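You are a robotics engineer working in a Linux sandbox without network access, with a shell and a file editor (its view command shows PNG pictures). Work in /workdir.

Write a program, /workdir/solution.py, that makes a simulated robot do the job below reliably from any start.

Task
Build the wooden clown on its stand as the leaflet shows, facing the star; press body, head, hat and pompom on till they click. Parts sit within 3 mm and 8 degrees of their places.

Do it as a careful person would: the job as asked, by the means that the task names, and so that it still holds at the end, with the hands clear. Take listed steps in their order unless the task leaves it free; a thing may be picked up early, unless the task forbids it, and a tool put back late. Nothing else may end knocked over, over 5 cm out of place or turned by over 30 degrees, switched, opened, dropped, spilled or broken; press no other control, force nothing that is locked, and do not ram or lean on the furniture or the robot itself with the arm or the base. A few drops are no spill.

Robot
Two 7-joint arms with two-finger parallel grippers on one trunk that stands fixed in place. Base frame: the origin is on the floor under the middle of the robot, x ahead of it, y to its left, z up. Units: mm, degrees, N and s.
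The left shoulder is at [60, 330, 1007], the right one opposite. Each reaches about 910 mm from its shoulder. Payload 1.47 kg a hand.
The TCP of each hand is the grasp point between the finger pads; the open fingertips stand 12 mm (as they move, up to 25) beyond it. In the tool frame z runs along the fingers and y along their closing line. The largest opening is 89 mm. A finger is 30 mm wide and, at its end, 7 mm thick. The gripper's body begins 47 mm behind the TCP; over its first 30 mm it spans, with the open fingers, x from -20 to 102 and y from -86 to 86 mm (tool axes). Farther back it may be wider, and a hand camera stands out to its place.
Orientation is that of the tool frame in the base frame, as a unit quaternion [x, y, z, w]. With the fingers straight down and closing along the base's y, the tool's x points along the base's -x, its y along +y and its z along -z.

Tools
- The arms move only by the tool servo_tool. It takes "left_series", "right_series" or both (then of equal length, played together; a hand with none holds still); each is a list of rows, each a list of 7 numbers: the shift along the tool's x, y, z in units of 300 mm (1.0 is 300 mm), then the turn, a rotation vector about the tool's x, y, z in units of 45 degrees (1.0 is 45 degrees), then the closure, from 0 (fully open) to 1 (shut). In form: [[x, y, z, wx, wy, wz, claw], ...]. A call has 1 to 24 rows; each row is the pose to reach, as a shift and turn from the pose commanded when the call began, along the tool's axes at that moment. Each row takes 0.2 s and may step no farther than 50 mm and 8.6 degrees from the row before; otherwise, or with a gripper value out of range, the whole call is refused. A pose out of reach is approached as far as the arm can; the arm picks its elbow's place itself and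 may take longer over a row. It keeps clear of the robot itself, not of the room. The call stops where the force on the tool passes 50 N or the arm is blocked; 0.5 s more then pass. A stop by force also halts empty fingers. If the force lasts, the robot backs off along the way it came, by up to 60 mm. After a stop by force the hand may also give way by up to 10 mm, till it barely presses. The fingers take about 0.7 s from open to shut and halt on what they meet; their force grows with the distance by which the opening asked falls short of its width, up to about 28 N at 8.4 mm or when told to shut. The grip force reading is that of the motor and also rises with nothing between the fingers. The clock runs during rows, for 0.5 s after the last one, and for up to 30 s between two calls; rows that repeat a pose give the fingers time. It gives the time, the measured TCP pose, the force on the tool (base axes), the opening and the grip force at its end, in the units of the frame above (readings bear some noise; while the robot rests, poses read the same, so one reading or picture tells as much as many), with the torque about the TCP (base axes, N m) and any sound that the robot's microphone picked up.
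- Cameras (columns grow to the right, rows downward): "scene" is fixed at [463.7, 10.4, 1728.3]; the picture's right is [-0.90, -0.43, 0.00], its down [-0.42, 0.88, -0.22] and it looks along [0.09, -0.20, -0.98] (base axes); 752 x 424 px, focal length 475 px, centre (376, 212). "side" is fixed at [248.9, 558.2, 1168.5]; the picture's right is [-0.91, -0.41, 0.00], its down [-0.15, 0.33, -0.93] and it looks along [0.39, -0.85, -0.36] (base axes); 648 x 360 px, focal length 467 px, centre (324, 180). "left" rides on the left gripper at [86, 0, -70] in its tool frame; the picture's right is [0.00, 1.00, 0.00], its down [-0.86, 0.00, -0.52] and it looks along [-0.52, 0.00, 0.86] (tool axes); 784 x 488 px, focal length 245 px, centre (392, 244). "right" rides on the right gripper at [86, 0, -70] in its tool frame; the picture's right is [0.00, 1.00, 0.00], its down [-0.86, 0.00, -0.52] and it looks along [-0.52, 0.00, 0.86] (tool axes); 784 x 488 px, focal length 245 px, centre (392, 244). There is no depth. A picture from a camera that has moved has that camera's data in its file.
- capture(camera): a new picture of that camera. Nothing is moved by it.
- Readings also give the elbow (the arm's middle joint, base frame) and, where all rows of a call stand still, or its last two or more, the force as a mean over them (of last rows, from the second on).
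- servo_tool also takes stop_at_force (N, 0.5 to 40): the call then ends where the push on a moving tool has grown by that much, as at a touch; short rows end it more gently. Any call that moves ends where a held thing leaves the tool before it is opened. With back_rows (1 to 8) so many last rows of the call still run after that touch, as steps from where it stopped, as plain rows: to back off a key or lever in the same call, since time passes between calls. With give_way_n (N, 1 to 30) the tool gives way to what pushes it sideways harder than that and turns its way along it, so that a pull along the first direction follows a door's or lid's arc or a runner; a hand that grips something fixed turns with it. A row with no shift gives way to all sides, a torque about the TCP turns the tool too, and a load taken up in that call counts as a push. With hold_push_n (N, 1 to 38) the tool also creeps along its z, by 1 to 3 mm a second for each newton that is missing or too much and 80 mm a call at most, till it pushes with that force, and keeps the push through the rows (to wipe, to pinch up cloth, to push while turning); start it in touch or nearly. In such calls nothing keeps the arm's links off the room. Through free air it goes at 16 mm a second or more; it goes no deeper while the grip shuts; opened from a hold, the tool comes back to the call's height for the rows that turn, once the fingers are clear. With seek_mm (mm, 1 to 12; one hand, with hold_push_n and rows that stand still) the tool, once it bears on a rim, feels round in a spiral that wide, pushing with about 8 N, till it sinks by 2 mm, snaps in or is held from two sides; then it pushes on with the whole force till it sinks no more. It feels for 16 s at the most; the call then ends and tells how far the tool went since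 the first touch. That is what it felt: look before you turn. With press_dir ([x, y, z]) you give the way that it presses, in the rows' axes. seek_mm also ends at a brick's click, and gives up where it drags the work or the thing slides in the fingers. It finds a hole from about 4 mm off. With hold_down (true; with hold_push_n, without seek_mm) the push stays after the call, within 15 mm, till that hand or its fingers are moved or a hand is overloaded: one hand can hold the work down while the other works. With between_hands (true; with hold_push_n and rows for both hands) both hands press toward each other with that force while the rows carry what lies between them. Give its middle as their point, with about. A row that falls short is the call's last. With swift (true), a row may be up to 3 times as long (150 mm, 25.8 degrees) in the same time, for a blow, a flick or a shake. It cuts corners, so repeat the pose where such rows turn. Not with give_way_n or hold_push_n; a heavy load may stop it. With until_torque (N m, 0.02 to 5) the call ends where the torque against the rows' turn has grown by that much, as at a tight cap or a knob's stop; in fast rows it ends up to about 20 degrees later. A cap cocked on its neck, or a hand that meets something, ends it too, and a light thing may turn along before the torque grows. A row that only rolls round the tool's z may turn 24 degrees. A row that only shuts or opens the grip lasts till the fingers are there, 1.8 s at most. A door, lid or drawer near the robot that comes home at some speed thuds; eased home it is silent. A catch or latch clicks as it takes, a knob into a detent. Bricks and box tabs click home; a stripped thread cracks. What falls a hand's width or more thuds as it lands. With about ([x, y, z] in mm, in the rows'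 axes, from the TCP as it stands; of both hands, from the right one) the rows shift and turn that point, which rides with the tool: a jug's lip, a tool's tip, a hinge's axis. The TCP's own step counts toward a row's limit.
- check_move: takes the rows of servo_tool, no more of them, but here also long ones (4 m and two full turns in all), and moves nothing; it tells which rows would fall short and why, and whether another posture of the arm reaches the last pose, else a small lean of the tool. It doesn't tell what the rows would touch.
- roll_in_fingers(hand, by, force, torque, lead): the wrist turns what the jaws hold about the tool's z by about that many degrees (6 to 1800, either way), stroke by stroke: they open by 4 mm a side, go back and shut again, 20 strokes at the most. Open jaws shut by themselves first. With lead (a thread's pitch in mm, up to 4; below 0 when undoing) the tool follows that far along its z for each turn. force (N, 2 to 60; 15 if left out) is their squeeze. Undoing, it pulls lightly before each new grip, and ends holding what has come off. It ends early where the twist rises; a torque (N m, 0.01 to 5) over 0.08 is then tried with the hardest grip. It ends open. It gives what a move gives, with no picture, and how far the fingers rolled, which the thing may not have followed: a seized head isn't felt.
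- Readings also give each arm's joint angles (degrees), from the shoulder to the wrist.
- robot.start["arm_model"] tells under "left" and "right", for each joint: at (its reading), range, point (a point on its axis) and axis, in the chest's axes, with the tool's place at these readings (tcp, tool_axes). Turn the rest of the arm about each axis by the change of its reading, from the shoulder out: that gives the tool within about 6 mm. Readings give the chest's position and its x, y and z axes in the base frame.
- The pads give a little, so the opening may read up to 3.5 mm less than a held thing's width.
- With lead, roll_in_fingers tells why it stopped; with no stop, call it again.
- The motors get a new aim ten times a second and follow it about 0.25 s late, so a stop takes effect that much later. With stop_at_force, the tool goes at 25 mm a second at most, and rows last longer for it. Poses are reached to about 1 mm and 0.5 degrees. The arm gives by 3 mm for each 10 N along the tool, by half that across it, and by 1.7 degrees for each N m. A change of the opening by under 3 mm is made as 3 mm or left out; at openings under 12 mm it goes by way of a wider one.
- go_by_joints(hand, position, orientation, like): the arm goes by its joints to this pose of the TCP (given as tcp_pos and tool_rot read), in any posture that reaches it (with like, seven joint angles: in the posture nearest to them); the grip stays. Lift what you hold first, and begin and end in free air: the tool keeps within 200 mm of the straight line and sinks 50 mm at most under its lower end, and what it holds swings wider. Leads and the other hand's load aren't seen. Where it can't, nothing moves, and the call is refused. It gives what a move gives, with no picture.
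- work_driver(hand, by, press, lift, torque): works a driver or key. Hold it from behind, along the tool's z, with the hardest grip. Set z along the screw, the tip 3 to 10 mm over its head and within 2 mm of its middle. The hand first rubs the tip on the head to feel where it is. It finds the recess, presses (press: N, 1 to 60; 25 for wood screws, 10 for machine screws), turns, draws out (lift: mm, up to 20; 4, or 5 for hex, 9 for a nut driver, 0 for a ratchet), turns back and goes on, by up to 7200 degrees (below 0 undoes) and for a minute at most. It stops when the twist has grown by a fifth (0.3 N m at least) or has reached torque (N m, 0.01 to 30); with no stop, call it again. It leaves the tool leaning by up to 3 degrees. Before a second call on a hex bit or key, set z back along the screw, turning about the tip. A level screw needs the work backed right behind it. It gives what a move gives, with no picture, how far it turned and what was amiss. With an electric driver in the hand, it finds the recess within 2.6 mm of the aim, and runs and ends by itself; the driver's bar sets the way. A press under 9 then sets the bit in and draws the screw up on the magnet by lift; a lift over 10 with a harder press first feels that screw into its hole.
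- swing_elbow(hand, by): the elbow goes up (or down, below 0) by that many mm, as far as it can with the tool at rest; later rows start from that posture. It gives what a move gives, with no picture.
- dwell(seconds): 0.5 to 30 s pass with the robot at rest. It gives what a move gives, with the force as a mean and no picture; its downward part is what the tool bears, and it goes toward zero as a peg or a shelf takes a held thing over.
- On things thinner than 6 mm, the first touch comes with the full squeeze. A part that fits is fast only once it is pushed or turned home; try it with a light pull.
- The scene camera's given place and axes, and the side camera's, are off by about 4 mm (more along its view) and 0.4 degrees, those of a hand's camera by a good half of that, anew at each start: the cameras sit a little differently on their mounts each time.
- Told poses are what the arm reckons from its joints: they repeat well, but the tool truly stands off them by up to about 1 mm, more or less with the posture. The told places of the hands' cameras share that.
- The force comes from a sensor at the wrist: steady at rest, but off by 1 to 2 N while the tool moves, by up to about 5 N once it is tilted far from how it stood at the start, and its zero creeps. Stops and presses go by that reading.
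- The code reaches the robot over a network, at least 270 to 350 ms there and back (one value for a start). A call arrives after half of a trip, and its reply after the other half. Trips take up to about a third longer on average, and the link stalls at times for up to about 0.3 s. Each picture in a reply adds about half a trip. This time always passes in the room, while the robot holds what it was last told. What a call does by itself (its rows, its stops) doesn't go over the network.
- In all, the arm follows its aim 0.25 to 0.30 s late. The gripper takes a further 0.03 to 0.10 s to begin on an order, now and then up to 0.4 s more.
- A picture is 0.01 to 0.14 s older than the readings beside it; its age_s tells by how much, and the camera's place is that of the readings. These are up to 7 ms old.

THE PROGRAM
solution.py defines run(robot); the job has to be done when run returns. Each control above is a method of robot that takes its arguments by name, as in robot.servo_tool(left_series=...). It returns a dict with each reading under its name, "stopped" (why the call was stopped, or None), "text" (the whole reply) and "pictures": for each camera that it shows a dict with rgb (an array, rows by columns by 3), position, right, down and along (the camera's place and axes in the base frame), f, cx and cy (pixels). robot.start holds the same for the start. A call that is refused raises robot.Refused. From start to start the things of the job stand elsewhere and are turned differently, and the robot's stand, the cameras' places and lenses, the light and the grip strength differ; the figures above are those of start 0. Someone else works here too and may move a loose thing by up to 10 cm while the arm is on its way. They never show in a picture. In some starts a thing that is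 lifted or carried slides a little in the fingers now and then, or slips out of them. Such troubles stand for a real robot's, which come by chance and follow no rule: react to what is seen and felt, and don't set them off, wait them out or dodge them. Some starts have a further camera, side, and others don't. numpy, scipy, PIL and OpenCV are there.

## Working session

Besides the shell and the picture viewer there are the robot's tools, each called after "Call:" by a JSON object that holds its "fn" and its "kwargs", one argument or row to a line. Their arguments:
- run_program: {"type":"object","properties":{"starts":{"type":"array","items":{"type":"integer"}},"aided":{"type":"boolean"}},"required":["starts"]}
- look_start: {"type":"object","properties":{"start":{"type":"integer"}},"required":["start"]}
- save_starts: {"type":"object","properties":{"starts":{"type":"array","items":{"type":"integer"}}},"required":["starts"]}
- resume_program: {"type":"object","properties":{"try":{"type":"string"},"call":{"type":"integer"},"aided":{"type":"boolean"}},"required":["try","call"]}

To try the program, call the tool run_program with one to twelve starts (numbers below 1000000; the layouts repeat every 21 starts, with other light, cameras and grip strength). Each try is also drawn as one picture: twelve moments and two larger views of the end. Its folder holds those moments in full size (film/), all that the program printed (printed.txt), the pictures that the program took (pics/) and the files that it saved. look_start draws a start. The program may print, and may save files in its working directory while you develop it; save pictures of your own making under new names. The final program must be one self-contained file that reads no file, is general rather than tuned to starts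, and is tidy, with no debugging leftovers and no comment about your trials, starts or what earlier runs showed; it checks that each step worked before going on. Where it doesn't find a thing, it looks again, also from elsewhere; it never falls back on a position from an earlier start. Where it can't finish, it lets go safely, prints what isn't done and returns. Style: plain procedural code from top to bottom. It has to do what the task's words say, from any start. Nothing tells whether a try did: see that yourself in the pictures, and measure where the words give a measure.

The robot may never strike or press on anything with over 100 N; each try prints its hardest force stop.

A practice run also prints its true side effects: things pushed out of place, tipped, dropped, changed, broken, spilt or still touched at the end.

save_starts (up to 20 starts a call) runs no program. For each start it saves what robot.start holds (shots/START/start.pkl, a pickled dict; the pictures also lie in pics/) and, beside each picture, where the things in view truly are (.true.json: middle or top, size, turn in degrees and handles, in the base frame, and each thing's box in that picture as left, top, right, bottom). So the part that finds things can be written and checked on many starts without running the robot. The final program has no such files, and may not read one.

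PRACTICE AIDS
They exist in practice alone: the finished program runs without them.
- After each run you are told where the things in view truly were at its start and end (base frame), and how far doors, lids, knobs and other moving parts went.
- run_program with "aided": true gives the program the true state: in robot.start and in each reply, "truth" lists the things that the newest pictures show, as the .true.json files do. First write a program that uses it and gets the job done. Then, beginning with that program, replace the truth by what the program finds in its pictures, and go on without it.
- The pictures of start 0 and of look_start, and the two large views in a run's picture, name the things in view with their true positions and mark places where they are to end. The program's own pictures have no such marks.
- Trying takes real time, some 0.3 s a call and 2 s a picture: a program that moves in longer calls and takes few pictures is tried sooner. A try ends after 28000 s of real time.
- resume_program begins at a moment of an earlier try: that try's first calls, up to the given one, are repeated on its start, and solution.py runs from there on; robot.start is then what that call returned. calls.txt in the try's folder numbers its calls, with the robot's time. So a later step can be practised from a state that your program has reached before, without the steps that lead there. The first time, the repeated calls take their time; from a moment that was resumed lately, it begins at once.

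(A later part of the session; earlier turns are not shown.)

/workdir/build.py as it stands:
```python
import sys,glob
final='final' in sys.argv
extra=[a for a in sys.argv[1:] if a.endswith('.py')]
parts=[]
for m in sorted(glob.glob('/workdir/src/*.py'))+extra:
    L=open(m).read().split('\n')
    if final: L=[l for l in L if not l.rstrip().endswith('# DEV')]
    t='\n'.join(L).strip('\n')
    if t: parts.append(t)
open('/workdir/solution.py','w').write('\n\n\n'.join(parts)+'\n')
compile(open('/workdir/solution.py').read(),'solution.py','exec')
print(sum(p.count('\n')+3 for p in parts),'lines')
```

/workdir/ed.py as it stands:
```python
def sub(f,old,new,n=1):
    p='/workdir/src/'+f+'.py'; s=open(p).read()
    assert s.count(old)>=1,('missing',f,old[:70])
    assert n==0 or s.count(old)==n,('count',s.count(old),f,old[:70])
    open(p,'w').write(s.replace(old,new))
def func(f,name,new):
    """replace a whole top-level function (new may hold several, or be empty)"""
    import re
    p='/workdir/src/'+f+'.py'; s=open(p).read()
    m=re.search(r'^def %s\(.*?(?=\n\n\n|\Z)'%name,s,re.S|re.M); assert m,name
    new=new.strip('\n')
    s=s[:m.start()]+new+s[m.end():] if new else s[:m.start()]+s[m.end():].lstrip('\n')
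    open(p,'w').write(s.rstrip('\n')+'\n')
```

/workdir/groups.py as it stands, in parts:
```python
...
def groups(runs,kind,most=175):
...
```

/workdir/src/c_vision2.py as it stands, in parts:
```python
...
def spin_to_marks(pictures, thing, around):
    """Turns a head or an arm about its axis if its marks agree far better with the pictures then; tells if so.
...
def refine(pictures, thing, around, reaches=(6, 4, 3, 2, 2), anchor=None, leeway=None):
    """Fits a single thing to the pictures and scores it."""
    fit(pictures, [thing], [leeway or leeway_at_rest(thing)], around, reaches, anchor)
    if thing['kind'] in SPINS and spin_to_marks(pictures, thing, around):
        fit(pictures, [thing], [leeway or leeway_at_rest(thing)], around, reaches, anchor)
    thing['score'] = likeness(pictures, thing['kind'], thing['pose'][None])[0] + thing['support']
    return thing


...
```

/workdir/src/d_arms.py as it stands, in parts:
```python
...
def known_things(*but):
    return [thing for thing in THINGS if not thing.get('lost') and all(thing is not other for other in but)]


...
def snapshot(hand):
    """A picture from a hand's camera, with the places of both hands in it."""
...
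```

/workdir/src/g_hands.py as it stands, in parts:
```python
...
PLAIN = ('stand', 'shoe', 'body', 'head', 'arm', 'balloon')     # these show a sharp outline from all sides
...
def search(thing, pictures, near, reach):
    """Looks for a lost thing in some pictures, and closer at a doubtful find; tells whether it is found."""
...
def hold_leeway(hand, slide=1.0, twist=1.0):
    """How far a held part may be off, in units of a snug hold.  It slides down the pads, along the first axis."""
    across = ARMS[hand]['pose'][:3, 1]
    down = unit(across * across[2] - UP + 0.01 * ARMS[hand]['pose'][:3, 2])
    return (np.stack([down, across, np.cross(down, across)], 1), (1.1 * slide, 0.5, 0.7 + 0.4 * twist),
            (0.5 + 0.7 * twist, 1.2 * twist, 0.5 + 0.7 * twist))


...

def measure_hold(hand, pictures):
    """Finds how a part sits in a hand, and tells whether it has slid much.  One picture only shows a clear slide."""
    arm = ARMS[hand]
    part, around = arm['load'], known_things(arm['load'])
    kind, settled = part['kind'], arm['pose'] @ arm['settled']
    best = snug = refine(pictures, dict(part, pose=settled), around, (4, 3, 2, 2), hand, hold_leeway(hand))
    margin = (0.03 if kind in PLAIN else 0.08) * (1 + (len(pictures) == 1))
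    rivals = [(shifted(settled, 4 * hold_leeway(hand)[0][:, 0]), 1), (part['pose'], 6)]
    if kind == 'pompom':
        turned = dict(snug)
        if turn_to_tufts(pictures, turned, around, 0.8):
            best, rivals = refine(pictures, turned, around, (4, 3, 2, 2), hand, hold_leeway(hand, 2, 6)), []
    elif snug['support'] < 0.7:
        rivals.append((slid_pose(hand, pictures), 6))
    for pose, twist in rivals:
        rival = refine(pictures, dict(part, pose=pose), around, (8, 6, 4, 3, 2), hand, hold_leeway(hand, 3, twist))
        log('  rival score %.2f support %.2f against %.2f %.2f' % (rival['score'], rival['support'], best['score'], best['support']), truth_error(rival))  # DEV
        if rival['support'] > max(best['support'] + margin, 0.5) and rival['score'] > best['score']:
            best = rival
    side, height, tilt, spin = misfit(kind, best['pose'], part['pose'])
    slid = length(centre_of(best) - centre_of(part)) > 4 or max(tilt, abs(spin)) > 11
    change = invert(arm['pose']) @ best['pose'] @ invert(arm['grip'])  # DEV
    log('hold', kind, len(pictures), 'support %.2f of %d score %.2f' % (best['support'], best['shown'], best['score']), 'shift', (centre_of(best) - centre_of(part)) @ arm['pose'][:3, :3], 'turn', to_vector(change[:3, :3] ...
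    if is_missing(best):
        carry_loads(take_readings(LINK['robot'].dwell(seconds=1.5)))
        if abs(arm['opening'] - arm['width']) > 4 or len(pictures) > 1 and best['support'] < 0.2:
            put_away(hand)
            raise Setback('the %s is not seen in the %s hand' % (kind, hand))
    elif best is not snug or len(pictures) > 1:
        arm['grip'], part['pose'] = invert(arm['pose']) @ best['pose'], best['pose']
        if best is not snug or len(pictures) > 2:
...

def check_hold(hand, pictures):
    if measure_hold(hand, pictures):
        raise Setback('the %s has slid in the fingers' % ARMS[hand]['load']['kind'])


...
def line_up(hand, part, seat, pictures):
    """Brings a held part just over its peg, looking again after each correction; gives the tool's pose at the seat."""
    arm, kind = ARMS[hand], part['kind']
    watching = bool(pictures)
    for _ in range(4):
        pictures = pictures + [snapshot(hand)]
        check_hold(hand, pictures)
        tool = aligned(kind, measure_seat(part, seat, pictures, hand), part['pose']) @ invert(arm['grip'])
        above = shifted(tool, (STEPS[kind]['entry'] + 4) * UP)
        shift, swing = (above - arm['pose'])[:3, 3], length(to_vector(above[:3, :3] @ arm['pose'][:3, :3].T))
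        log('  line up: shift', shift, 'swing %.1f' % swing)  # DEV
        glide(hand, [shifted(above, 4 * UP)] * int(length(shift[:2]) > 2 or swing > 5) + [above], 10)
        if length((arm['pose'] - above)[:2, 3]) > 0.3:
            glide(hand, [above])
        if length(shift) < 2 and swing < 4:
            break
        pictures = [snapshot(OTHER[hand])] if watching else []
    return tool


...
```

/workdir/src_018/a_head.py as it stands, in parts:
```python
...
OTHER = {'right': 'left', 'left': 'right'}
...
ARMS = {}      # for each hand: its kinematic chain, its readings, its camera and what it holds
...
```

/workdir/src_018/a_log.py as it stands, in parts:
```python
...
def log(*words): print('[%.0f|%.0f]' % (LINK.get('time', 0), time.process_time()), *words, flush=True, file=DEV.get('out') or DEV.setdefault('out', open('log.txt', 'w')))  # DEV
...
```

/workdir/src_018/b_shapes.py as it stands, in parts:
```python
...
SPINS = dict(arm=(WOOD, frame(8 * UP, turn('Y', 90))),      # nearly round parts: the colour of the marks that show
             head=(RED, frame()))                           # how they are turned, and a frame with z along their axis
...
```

```bash
cd /workdir && cat > t1.py <<'EOF'
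import glob,re
for r in sorted(glob.glob('runs/01[78]*')):
    L=open(r+'/log.txt').read().split('\n')
    for i,l in enumerate(L):
        if '] hold ' in l and ('SLID' in l or 'LOOSE' in l):
            prev=next(x for x in L[i-1::-1] if re.search(r'\] (==|  line up|gripped|  entered|descended|hold)',x))
            tag='LINEUP2' if 'line up' in prev else 'gripped' if 'gripped' in prev else 'lower' if re.search('entered|descended',prev) else prev.split('== ')[1].split()[1] if '==' in prev else 'lower?'
            if tag=='LINEUP2':
                print(r[5:],tag,re.sub(r' +',' ',l.split('] ',1)[1])[5:170])
EOF
./py t1.py
```

```text
017_start10 LINEUP2 shoe 2 support 0.77 of 112 score 1.29 shift [-0.2 -0.1 0.1] turn [-0.4 -4.4 -1.9] <err [-0.6 -1.3 -1.7] tilt 5/0 yaw 2> LOOSE 
017_start10 LINEUP2 arm 2 support 0.77 of 287 score 1.37 shift [ 0.1 0.4 -0.2] turn [-25.9 -0.9 -14.5] <err [ 1.7 -1.7 0.5] tilt 29/2 yaw 1> SLID marked 0.36
017_start10 LINEUP2 arm 2 support 0.77 of 173 score 1.20 shift [-1.1 0.2 0.8] turn [ 3.1 -3.9 1.2] <err [ 0.2 1.7 -1. ] tilt 5/1 yaw 0> LOOSE marked 0.20
017_start10 LINEUP2 arm 2 support 0.63 of 134 score 0.99 shift [-0.1 -0.2 0. ] turn [25.7 -1.2 14.3] <err [ 2.5 -0.3 0.7] tilt 29/3 yaw -0> LOOSE SLID marked 0.22
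017_start15 LINEUP2 shoe 2 support 0.84 of 135 score 1.20 shift [-0.2 0.1 0. ] turn [ 0. -0.4 -0.5] <err [ 0. -1.2 0.3] tilt 0/1 yaw -0> LOOSE 
017_start15 LINEUP2 arm 2 support 0.74 of 243 score 1.28 shift [ 5.2 0.4 -3.5] turn [-25.1 14.4 -1.9] <err [ 0.7 -0.6 0.6] tilt 27/30 yaw -1> LOOSE SLID marked 0.55
017_start15 LINEUP2 pompom 2 support 0.77 of 53 score 1.12 shift [-0.2 -0.2 -0.2] turn [-0. 0.2 -0. ] <err [-0.4 -2. -0.9] tilt 0/0 yaw 0> LOOSE 
017_start17 LINEUP2 frill 2 support 0.56 of 41 score 0.78 shift [-2.5 2.6 5.2] turn [-11.8 28.4 -14.6] <err [ 2.2 1. -4.9] tilt 33/0 yaw 0> LOOSE SLID 
017_start17 LINEUP2 arm 2 support 0.53 of 202 score 0.80 shift [ 1.2 -0.2 -1.2] turn [ 1.3 3.6 -1.4] <err [-1.7 -1. 1.9] tilt 3/3 yaw -2> LOOSE marked -0.05
017_start17 LINEUP2 arm 2 support 0.72 of 178 score 1.20 shift [ 1. -0.8 -0.2] turn [ 3.5 -0.4 0.8] <err [-0.7 -1.2 1.6] tilt 3/1 yaw 0> LOOSE marked 0.07
017_start17 LINEUP2 arm 2 support 0.72 of 176 score 1.05 shift [-0.1 -0.1 0.1] turn [1.1 0.2 0.6] <err [0.8 0.9 0.7] tilt 1/3 yaw 0> LOOSE marked 0.18
017_start18 LINEUP2 frill 2 support 0.62 of 124 score 0.62 shift [-0.3 0.1 0.7] turn [ 0.1 0.1 -0. ] <err [-0.1 0.7 -1.1] tilt 0/0 yaw 0> LOOSE 
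017_start18 LINEUP2 arm 2 support 0.58 of 228 score 1.09 shift [ 1.3 -0.1 -1.4] turn [ -97.4 -3.9 -106.8] <err [-3.9 1. 9.4] tilt 144/2 yaw -1> SLID marked 0.28
017_start18 LINEUP2 arm 2 support 0.64 of 197 score 1.14 shift [ 0.9 0.2 -1.6] turn [-22. -2.5 -36.6] <err [-1.1 3.3 2.2] tilt 43/18 yaw -5> SLID marked 0.56
017_start20 LINEUP2 arm 2 support 0.67 of 149 score 1.07 shift [-0.4 0.1 0.3] turn [-3. -0.2 -1. ] <err [ 1.1 -0.4 0.9] tilt 3/5 yaw -0> LOOSE marked 0.07
018_start24 LINEUP2 arm 2 support 0.72 of 252 score 1.29 shift [-0.4 0. 0.3] turn [ 0.5 -0.4 1.4] <err [0.9 1.5 1.2] tilt 1/2 yaw -2> LOOSE marked -0.06
018_start28 LINEUP2 frill 2 support 0.56 of 132 score 0.57 shift [-2.4 0.1 2.5] turn [-0.1 0.2 0.1] <err [-2.1 -1.6 -2.8] tilt 0/1 yaw 0> LOOSE 
018_start28 LINEUP2 arm 2 support 0.68 of 156 score 1.19 shift [ 0.2 -0.1 -0.1] turn [-3.3 0.3 -2.3] <err [ 0. -2.2 0.6] tilt 4/4 yaw -1> LOOSE marked 0.04
018_start28 LINEUP2 arm 2 support 0.72 of 158 score 1.25 shift [ 0.3 0.1 -0.3] turn [-1.7 -1.6 -0.7] <err [ 0.6 -2.1 -0.2] tilt 2/7 yaw -1> LOOSE marked 0.03
018_start28 LINEUP2 balloon 2 support 0.89 of 183 score 1.32 shift [-0.9 -0.7 -0.4] turn [ 2.6 -2.6 1. ] <err [-2.9 -0.7 0.8] tilt 4/0 yaw 0> LOOSE 
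018_start34 LINEUP2 arm 2 support 0.79 of 142 score 1.24 shift [ 1.2 0.1 -0.9] turn [5.2 3. 0.9] <err [1.8 1. 2.4] tilt 6/2 yaw 1> LOOSE marked 0.12
018_start39 LINEUP2 arm 2 support 0.66 of 191 score 1.11 shift [ 0. 0.4 -0.1] turn [ -9.1 0.8 -16.5] <err [-0.7 1.8 1.6] tilt 19/2 yaw -1> SLID marked 0.57
018_start39 LINEUP2 arm 2 support 0.67 of 234 score 1.15 shift [ 0.2 0.3 -0.2] turn [-8.8 0.7 -8.4] <err [-1. 1.6 2.1] tilt 12/3 yaw -0> LOOSE SLID marked 0.55
018_start41 LINEUP2 arm 2 support 0.72 of 142 score 1.21 shift [-0.5 0.1 0.5] turn [-0.3 2.2 -1.1] <err [0.7 0.7 0.1] tilt 2/3 yaw -1> LOOSE marked 0.05
```

```bash
cd /workdir && cat > t1.py <<'EOF'
import glob,re
for r in sorted(glob.glob('runs/01[678]*')):
    L=open(r+'/log.txt').read().split('\n')
    for i,l in enumerate(L):
        if '] hold ' in l and ('SLID' in l or 'LOOSE' in l):
            j=next(j for j in range(i-1,0,-1) if re.search(r'\] (==|  line up|gripped|  entered|descended|hold)',L[j]))
            if 'line up' in L[j]:
                rv=[re.search(r'score (\S+) support (\S+) against (\S+) (\S+)',x).groups() for x in L[j:i] if 'rival score' in x]
                print(r[5:],l.split('] ')[1].split()[1],'snug',rv[0][3] if rv else '','rivals',[x[1] for x in rv],re.search(r'<err.*',re.sub(r' +',' ',l))[0][:60])
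EOF
./py t1.py
```

```text
016_start10 shoe snug 0.77 rivals ['0.62', '0.82'] <err [-0.4 -1.7 -2.4] tilt 3/0 yaw 0> LOOSE 
016_start10 arm snug 0.76 rivals ['0.80', '0.80'] <err [-0.1 1.4 -0.7] tilt 2/2 yaw -0> LOOSE marked 0.28
016_start11 arm snug 0.57 rivals ['0.56', '0.57', '0.43'] <err [-3.1 0.7 4.8] tilt 77/4 yaw -2> SLID marked 0.28
016_start11 arm snug 0.57 rivals ['0.59', '0.60', '0.59'] <err [-3.1 1. 2.6] tilt 55/2 yaw 0> SLID marked 0.47
016_start11 arm snug 0.77 rivals ['0.78', '0.83'] <err [0.5 0.4 1.6] tilt 3/2 yaw -1> LOOSE marked -0.04
016_start12 arm snug 0.62 rivals ['0.63', '0.66', '0.64'] <err [ 1.3 -0.4 1.5] tilt 3/7 yaw 2> LOOSE marked -0.02
016_start12 arm snug 0.72 rivals ['0.71', '0.77'] <err [0.9 0.9 1.5] tilt 2/1 yaw -1> LOOSE marked -0.01
016_start20 arm snug 0.55 rivals ['0.59', '0.61', '0.62'] <err [-1. 0.2 1.5] tilt 3/1 yaw 1> LOOSE marked 0.00
016_start20 arm snug 0.60 rivals ['0.65', '0.53', '0.52'] <err [1.1 1.2 1. ] tilt 1/3 yaw 1> LOOSE marked 0.00
016_start4 shoe snug 0.85 rivals ['0.87', '0.91'] <err [0.2 0.8 0.8] tilt 3/1 yaw -1> LOOSE 
016_start4 arm snug 0.51 rivals ['0.53', '0.67', '0.62'] <err [ 1.1 -0.3 0.7] tilt 16/21 yaw 2> LOOSE SLID marked 0.2
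016_start4 arm snug 0.63 rivals ['0.62', '0.73', '0.71'] <err [0.7 0.7 2.4] tilt 4/8 yaw -0> LOOSE marked -0.05
016_start4 pompom snug 0.45 rivals ['0.46', '0.55'] <err [-0. -1.5 0.4] tilt 1/9 yaw 0> LOOSE 
016_start8 arm snug 0.70 rivals ['0.71', '0.75'] <err [ 0.5 -1.6 1.3] tilt 3/5 yaw 0> LOOSE marked 0.00
016_start8 pompom snug  rivals [] <err [0.3 0.2 0.7] tilt 67/73 yaw 0> LOOSE SLID 
017_start10 shoe snug 0.66 rivals ['0.66', '0.77', '0.63'] <err [-0.6 -1.3 -1.7] tilt 5/0 yaw 2> LOOSE 
017_start10 arm snug 0.77 rivals ['0.75', '0.76'] <err [ 1.7 -1.7 0.5] tilt 29/2 yaw 1> SLID marked 0.36
017_start10 arm snug 0.67 rivals ['0.69', '0.73', '0.77'] <err [ 0.2 1.7 -1. ] tilt 5/1 yaw 0> LOOSE marked 0.20
017_start10 arm snug 0.60 rivals ['0.63', '0.65', '0.52'] <err [ 2.5 -0.3 0.7] tilt 29/3 yaw -0> LOOSE SLID marked 0.2
017_start15 shoe snug 0.81 rivals ['0.84', '0.85'] <err [ 0. -1.2 0.3] tilt 0/1 yaw -0> LOOSE 
017_start15 arm snug 0.57 rivals ['0.56', '0.74', '0.74'] <err [ 0.7 -0.6 0.6] tilt 27/30 yaw -1> LOOSE SLID marked 0.
017_start15 pompom snug 0.67 rivals ['0.77', '0.61'] <err [-0.4 -2. -0.9] tilt 0/0 yaw 0> LOOSE 
017_start17 frill snug 0.46 rivals ['0.41', '0.49', '0.56'] <err [ 2.2 1. -4.9] tilt 33/0 yaw 0> LOOSE SLID 
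017_start17 arm snug 0.49 rivals ['0.43', '0.53', '0.36'] <err [-1.7 -1. 1.9] tilt 3/3 yaw -2> LOOSE marked -0.05
017_start17 arm snug 0.67 rivals ['0.69', '0.67', '0.72'] <err [-0.7 -1.2 1.6] tilt 3/1 yaw 0> LOOSE marked 0.07
017_start17 arm snug 0.69 rivals ['0.69', '0.71', '0.72'] <err [0.8 0.9 0.7] tilt 1/3 yaw 0> LOOSE marked 0.18
017_start18 frill snug 0.49 rivals ['0.62', '0.49', '0.58'] <err [-0.1 0.7 -1.1] tilt 0/0 yaw 0> LOOSE 
017_start18 arm snug 0.58 rivals ['0.60', '0.60', '0.60'] <err [-3.9 1. 9.4] tilt 144/2 yaw -1> SLID marked 0.28
017_start18 arm snug 0.64 rivals ['0.61', '0.61', '0.61'] <err [-1.1 3.3 2.2] tilt 43/18 yaw -5> SLID marked 0.56
017_start20 arm snug 0.60 rivals ['0.60', '0.67', '0.64'] <err [ 1.1 -0.4 0.9] tilt 3/5 yaw -0> LOOSE marked 0.07
018_start24 arm snug 0.68 rivals ['0.69', '0.72', '0.72'] <err [0.9 1.5 1.2] tilt 1/2 yaw -2> LOOSE marked -0.06
018_start28 frill snug 0.48 rivals ['0.56', '0.48', '0.26'] <err [-2.1 -1.6 -2.8] tilt 0/1 yaw 0> LOOSE 
018_start28 arm snug 0.65 rivals ['0.67', '0.66', '0.68'] <err [ 0. -2.2 0.6] tilt 4/4 yaw -1> LOOSE marked 0.04
018_start28 arm snug 0.67 rivals ['0.67', '0.72', '0.71'] <err [ 0.6 -2.1 -0.2] tilt 2/7 yaw -1> LOOSE marked 0.03
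018_start28 balloon snug 0.85 rivals ['0.87', '0.89'] <err [-2.9 -0.7 0.8] tilt 4/0 yaw 0> LOOSE 
018_start34 arm snug 0.72 rivals ['0.74', '0.79'] <err [1.8 1. 2.4] tilt 6/2 yaw 1> LOOSE marked 0.12
018_start39 arm snug 0.66 rivals ['0.66', '0.67', '0.63'] <err [-0.7 1.8 1.6] tilt 19/2 yaw -1> SLID marked 0.57
018_start39 arm snug 0.64 rivals ['0.63', '0.63', '0.67'] <err [-1. 1.6 2.1] tilt 12/3 yaw -0> LOOSE SLID marked 0.55
018_start41 arm snug 0.67 rivals ['0.69', '0.72', '0.65'] <err [0.7 0.7 0.1] tilt 2/3 yaw -1> LOOSE marked 0.05
```

```bash
cd /workdir && cat > e1.py <<'EOF'
from ed import *
sub('c_vision2', "if thing['kind'] in SPINS and spin_to_marks(pictures, thing, around):", "if thing['kind'] in SPINS and not thing.get('steady') and spin_to_marks(pictures, thing, around):")
sub('g_hands', '''def measure_hold(hand, pictures):
    """Finds how a part sits in a hand, and tells whether it has slid much.  One picture only shows a clear slide."""
    arm = ARMS[hand]
    part, around = arm['load'], known_things(arm['load'])
    kind, settled = part['kind'], arm['pose'] @ arm['settled']
    best = snug = refine(pictures, dict(part, pose=settled), around, (4, 3, 2, 2), hand, hold_leeway(hand))
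    margin = (0.03 if kind in PLAIN else 0.08) * (1 + (len(pictures) == 1))
''', '''def measure_hold(hand, pictures, steady=False):
    """Finds how a part sits in a hand, and tells whether it has slid much.

    Only a clear slide counts in a single picture, or if the hold is steady: just seen from all sides.
    """
    arm = ARMS[hand]
    part, around = arm['load'], known_things(arm['load'])
    kind, settled = part['kind'], arm['pose'] @ arm['settled']
    best = snug = refine(pictures, dict(part, pose=settled, steady=steady), around, (4, 3, 2, 2), hand, hold_leeway(hand))
    margin = (0.03 if kind in PLAIN else 0.08) * (1 + (len(pictures) == 1)) + 0.08 * steady
''')
sub('g_hands', "rival = refine(pictures, dict(part, pose=pose), around, (8, 6, 4, 3, 2), hand, hold_leeway(hand, 3, twist))",
 "rival = dict(part, pose=pose, steady=steady)\n        refine(pictures, rival, around, (8, 6, 4, 3, 2), hand, hold_leeway(hand, 3, twist))")
sub('g_hands', "'marked %.2f' % best['marked'] if kind in SPINS else ''", "'marked %.2f' % best.get('marked', 0) if kind in SPINS else ''")
sub('g_hands', '''def check_hold(hand, pictures):
    if measure_hold(hand, pictures):''', '''def check_hold(hand, pictures, steady=False):
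    if measure_hold(hand, pictures, steady):''')
sub('g_hands', '''    watching = bool(pictures)
    for _ in range(4):
        pictures = pictures + [snapshot(hand)]
        check_hold(hand, pictures)
''', '''    sides = len(pictures)
    for look in range(4):
        pictures = pictures + [snapshot(hand)]
        check_hold(hand, pictures, look > 0 and sides > 1)
''')
sub('g_hands', "pictures = [snapshot(OTHER[hand])] if watching else []", "pictures = [snapshot(OTHER[hand])] if sides else []")
EOF
./py e1.py; ./lg 018_start28 1 640 1050 | grep -E "==|hold|gripped|SETBACK|descended|line up|plan|entered|inspected" | cut -c1-190;  ./lg 018_start28 1 1920 2010 | grep -E "==|hold|gripped|SETBACK|descended|line up|plan|entered|inspected|fitted" | cut -c1-190
```

```text
[672|105] inspected arm score 1.60 <err [-0. 1.3 -0.6] tilt 125/126 yaw 0>
[672|109] plan arm left total 21.4 first 1.2 grips 4498 126
[672|109] == arm pick left tilt 27 width 14.2
[694|109] gripped arm opening 14.1 of 14.2
[696|109] hold arm 1 support 0.71 of 110 score 1.20 shift [-0. -0. 0.6] turn [-0.4 0.2 0.1] <err [-0.8 1. -1.8] tilt 126/127 yaw 0> marked 0.12
[696|109] == arm pass right tilt 30 width 53.8
[713|113] hold arm 2 support 0.75 of 206 score 1.18 shift [-0.1 -0.2 0.6] turn [-0.2 0.1 -0.2] <err [-0.7 -1.5 0.7] tilt 50/50 yaw 1> marked 0.12
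[720|113] gripped arm opening 52.4 of 53.8
[724|114] hold arm 2 support 0.84 of 253 score 1.45 shift [ 0.1 -0.7 0.3] turn [0. 0. 0.2] <err [-1.1 -1.5 0.4] tilt 49/50 yaw 1> marked 0.03
[724|114] == arm pass left tilt 73 width 13.6
[748|117] hold arm 2 support 0.75 of 285 score 1.47 shift [ 0.5 -0.3 0.3] turn [-0.7 54. -0.6] <err [-0.7 -0.2 4.2] tilt 95/43 yaw 0> SLID marked 0.89
[748|117] SETBACK the arm has slid in the fingers
[748|120] plan arm right total 11.2 first 0.0 grips 4499 118
[748|120] == arm pass left tilt 60 width 14.2
[777|123] hold arm 2 support 0.87 of 266 score 1.49 shift [-0.8 0.2 -0.4] turn [ 0.5 -54.4 0.7] <err [ 0.4 -1.9 0.7] tilt 51/50 yaw -1> SLID marked 0.46
[777|123] SETBACK the arm has slid in the fingers
[777|126] plan arm right total 28.9 first 0.0 grips 4419 117
[777|126] == arm pass left tilt 86 width 13.6
[802|130] hold arm 2 support 0.87 of 213 score 1.49 shift [0.2 0.1 0.1] turn [0.3 0.4 0.4] <err [-0.5 -1.8 -0.2] tilt 59/60 yaw -1> marked 0.65
[809|130] gripped arm opening 13.7 of 13.6
[813|130] hold arm 2 support 0.78 of 121 score 0.95 shift [ 0.4 -0.2 -0.3] turn [-0. -0.4 -0.4] <err [-1.4 -0.4 -0.2] tilt 58/60 yaw -2> marked 0.00
[813|130] == arm pass right tilt 105 width 53.8
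[838|134] hold arm 2 support 0.73 of 201 score 0.88 shift [-0.1 0.1 0.1] turn [-0.2 0.3 0.2] <err [-0.5 -0.6 -1.8] tilt 115/117 yaw -2> marked 0.25
[846|134] gripped arm opening 52.4 of 53.8
[850|135] hold arm 2 support 0.68 of 223 score 1.09 shift [-0.3 -0.3 0.1] turn [-1.3 3. 0.2] <err [-0.9 -0.4 -1.2] tilt 114/116 yaw 1> LOOSE marked 0.28
[850|135] == arm pass left tilt 38 width 13.6
[867|138] SETBACK the arm slipped out of the right hand
[911|143] inspected arm score 1.57 <err [0.6 0.5 0.5] tilt 67/67 yaw 1>
[911|144] plan arm left total 3.7 first 2.1 grips 4442 20
[911|144] == arm pick left tilt 40 width 13.6
[925|144] gripped arm opening 13.7 of 13.6
[928|144] hold arm 1 support 0.67 of 98 score 1.13 shift [-0.8 0.3 0.8] turn [ 5.4 -2.1 2.4] <err [ 0.5 0.7 -1.5] tilt 61/67 yaw 3> LOOSE marked 0.00
[928|144] == arm mount left tilt 74 width 13.6
[951|148] hold arm 3 support 0.76 of 193 score 1.41 shift [ 1.5 0.4 -1.4] turn [-8.1 4. -9.1] <err [ 0.5 -0.7 -0.1] tilt 13/11 yaw 1> SLID marked 0.27
[951|148] SETBACK the arm has slid in the fingers
[951|148] plan arm left total 2.9 first 0.0 grips 4433 1
[951|148] == arm mount left tilt 76 width 13.6
[980|150] hold arm 3 support 0.73 of 225 score 1.29 shift [ 0.3 -0.2 -0.4] turn [-0.1 0.6 -0.2] <err [ 1.1 -1.5 0.2] tilt 0/4 yaw -0> marked 0.23
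[980|151] line up: shift [ 0.5 -0.9 -10.6] swing 0.8
[984|151] hold arm 2 support 0.68 of 156 score 1.19 shift [ 0.2 -0.1 -0.1] turn [-3.3 0.3 -2.3] <err [ 0. -2.2 0.6] tilt 4/4 yaw -1> LOOSE marked 0.04
[984|151] line up: shift [-0.1 -0.3 -0.6] swing 3.9
[993|152] hold arm 2 support 0.72 of 158 score 1.25 shift [ 0.3 0.1 -0.3] turn [-1.7 -1.6 -0.7] <err [ 0.6 -2.1 -0.2] tilt 2/7 yaw -1> LOOSE marked 0.03
[993|152] descended arm side 1.1 height 9.3 of 0 tilt 2.1 spin 0.8 hand [0.3 0.1 9. ] F [-0.6 0.3 1. ]
[996|152] SETBACK the arm missed its peg
[1922|270] hold balloon 1 support 0.95 of 90 score 1.21 shift [ 1.1 0.1 -0.9] turn [-0.1 0.2 -0.2] <err [-0.3 -1.3 0.6] tilt 1/1 yaw 0> 
[1922|270] == balloon mount right tilt 45 width 4.9
[1947|273] hold balloon 3 support 0.90 of 305 score 1.48 shift [ 1.8 -0. -0.9] turn [0.1 1.2 0.1] <err [-0.2 -1.1 1.1] tilt 1/1 yaw 0> 
[1947|273] fitted balloon 0.89/305 <err [-0.2 -1.1 0.9] tilt 1/1 yaw 0> stand 0.86/192 <err [-0.1 -1.4 0. ] tilt 0/0 yaw -0> 
[1947|273] line up: shift [ -0.3 0.7 -10.4] swing 1.3
[1952|274] hold balloon 2 support 0.89 of 183 score 1.32 shift [-0.9 -0.7 -0.4] turn [ 2.6 -2.6 1. ] <err [-2.9 -0.7 0.8] tilt 4/0 yaw 0> LOOSE 
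[1952|274] fitted balloon 0.89/183 <err [-3.2 -0.5 1. ] tilt 4/0 yaw 0> stand 0.75/105 <err [-0.2 -1.6 -0.1] tilt 0/0 yaw 0> 
[1952|274] line up: shift [ 2.6 -0.4 -0.8] swing 4.1
[1956|274] hold balloon 2 support 0.88 of 186 score 1.19 shift [-0.1 0.1 0.1] turn [-0.1 0. -0. ] <err [-2.5 -0.4 -0.1] tilt 0/4 yaw 0> 
[1956|274] fitted balloon 0.87/187 <err [-2.5 -0.4 0.1] tilt 0/4 yaw 0> stand 0.76/116 <err [-0.2 -1.5 -0.1] tilt 0/0 yaw 0> 
[1956|274] line up: shift [-0.3 0.4 -1.3] swing 0.3
[2005|275] hold balloon 2 support 0.90 of 191 score 1.37 shift [0.4 0.2 0.7] turn [-0.5 -1.3 -0.3] <err [-2.5 -0.5 0.8] tilt 2/3 yaw 0> 
[2005|275] fitted balloon 0.91/191 <err [-2.7 -0.4 1. ] tilt 2/3 yaw 0> stand 0.74/109 <err [-1. -1.4 -0.2] tilt 0/0 yaw 0> 
[2005|275] descended balloon side 2.6 height 12.2 of 0 tilt 1.9 spin 0.0 hand [ 0.4 0. 12.2] F [-0.2 -1. 0.6]
[2008|275] SETBACK the balloon missed its peg
[2008|275] plan balloon right total 0.0 first 0.0 grips 437 1
[2008|275] == balloon mount right tilt 48 width 4.9
```

```bash
cd /workdir && ./py build.py && cp -r src src_019 && ./py -c "import solution"
```

```text
2875 lines
```

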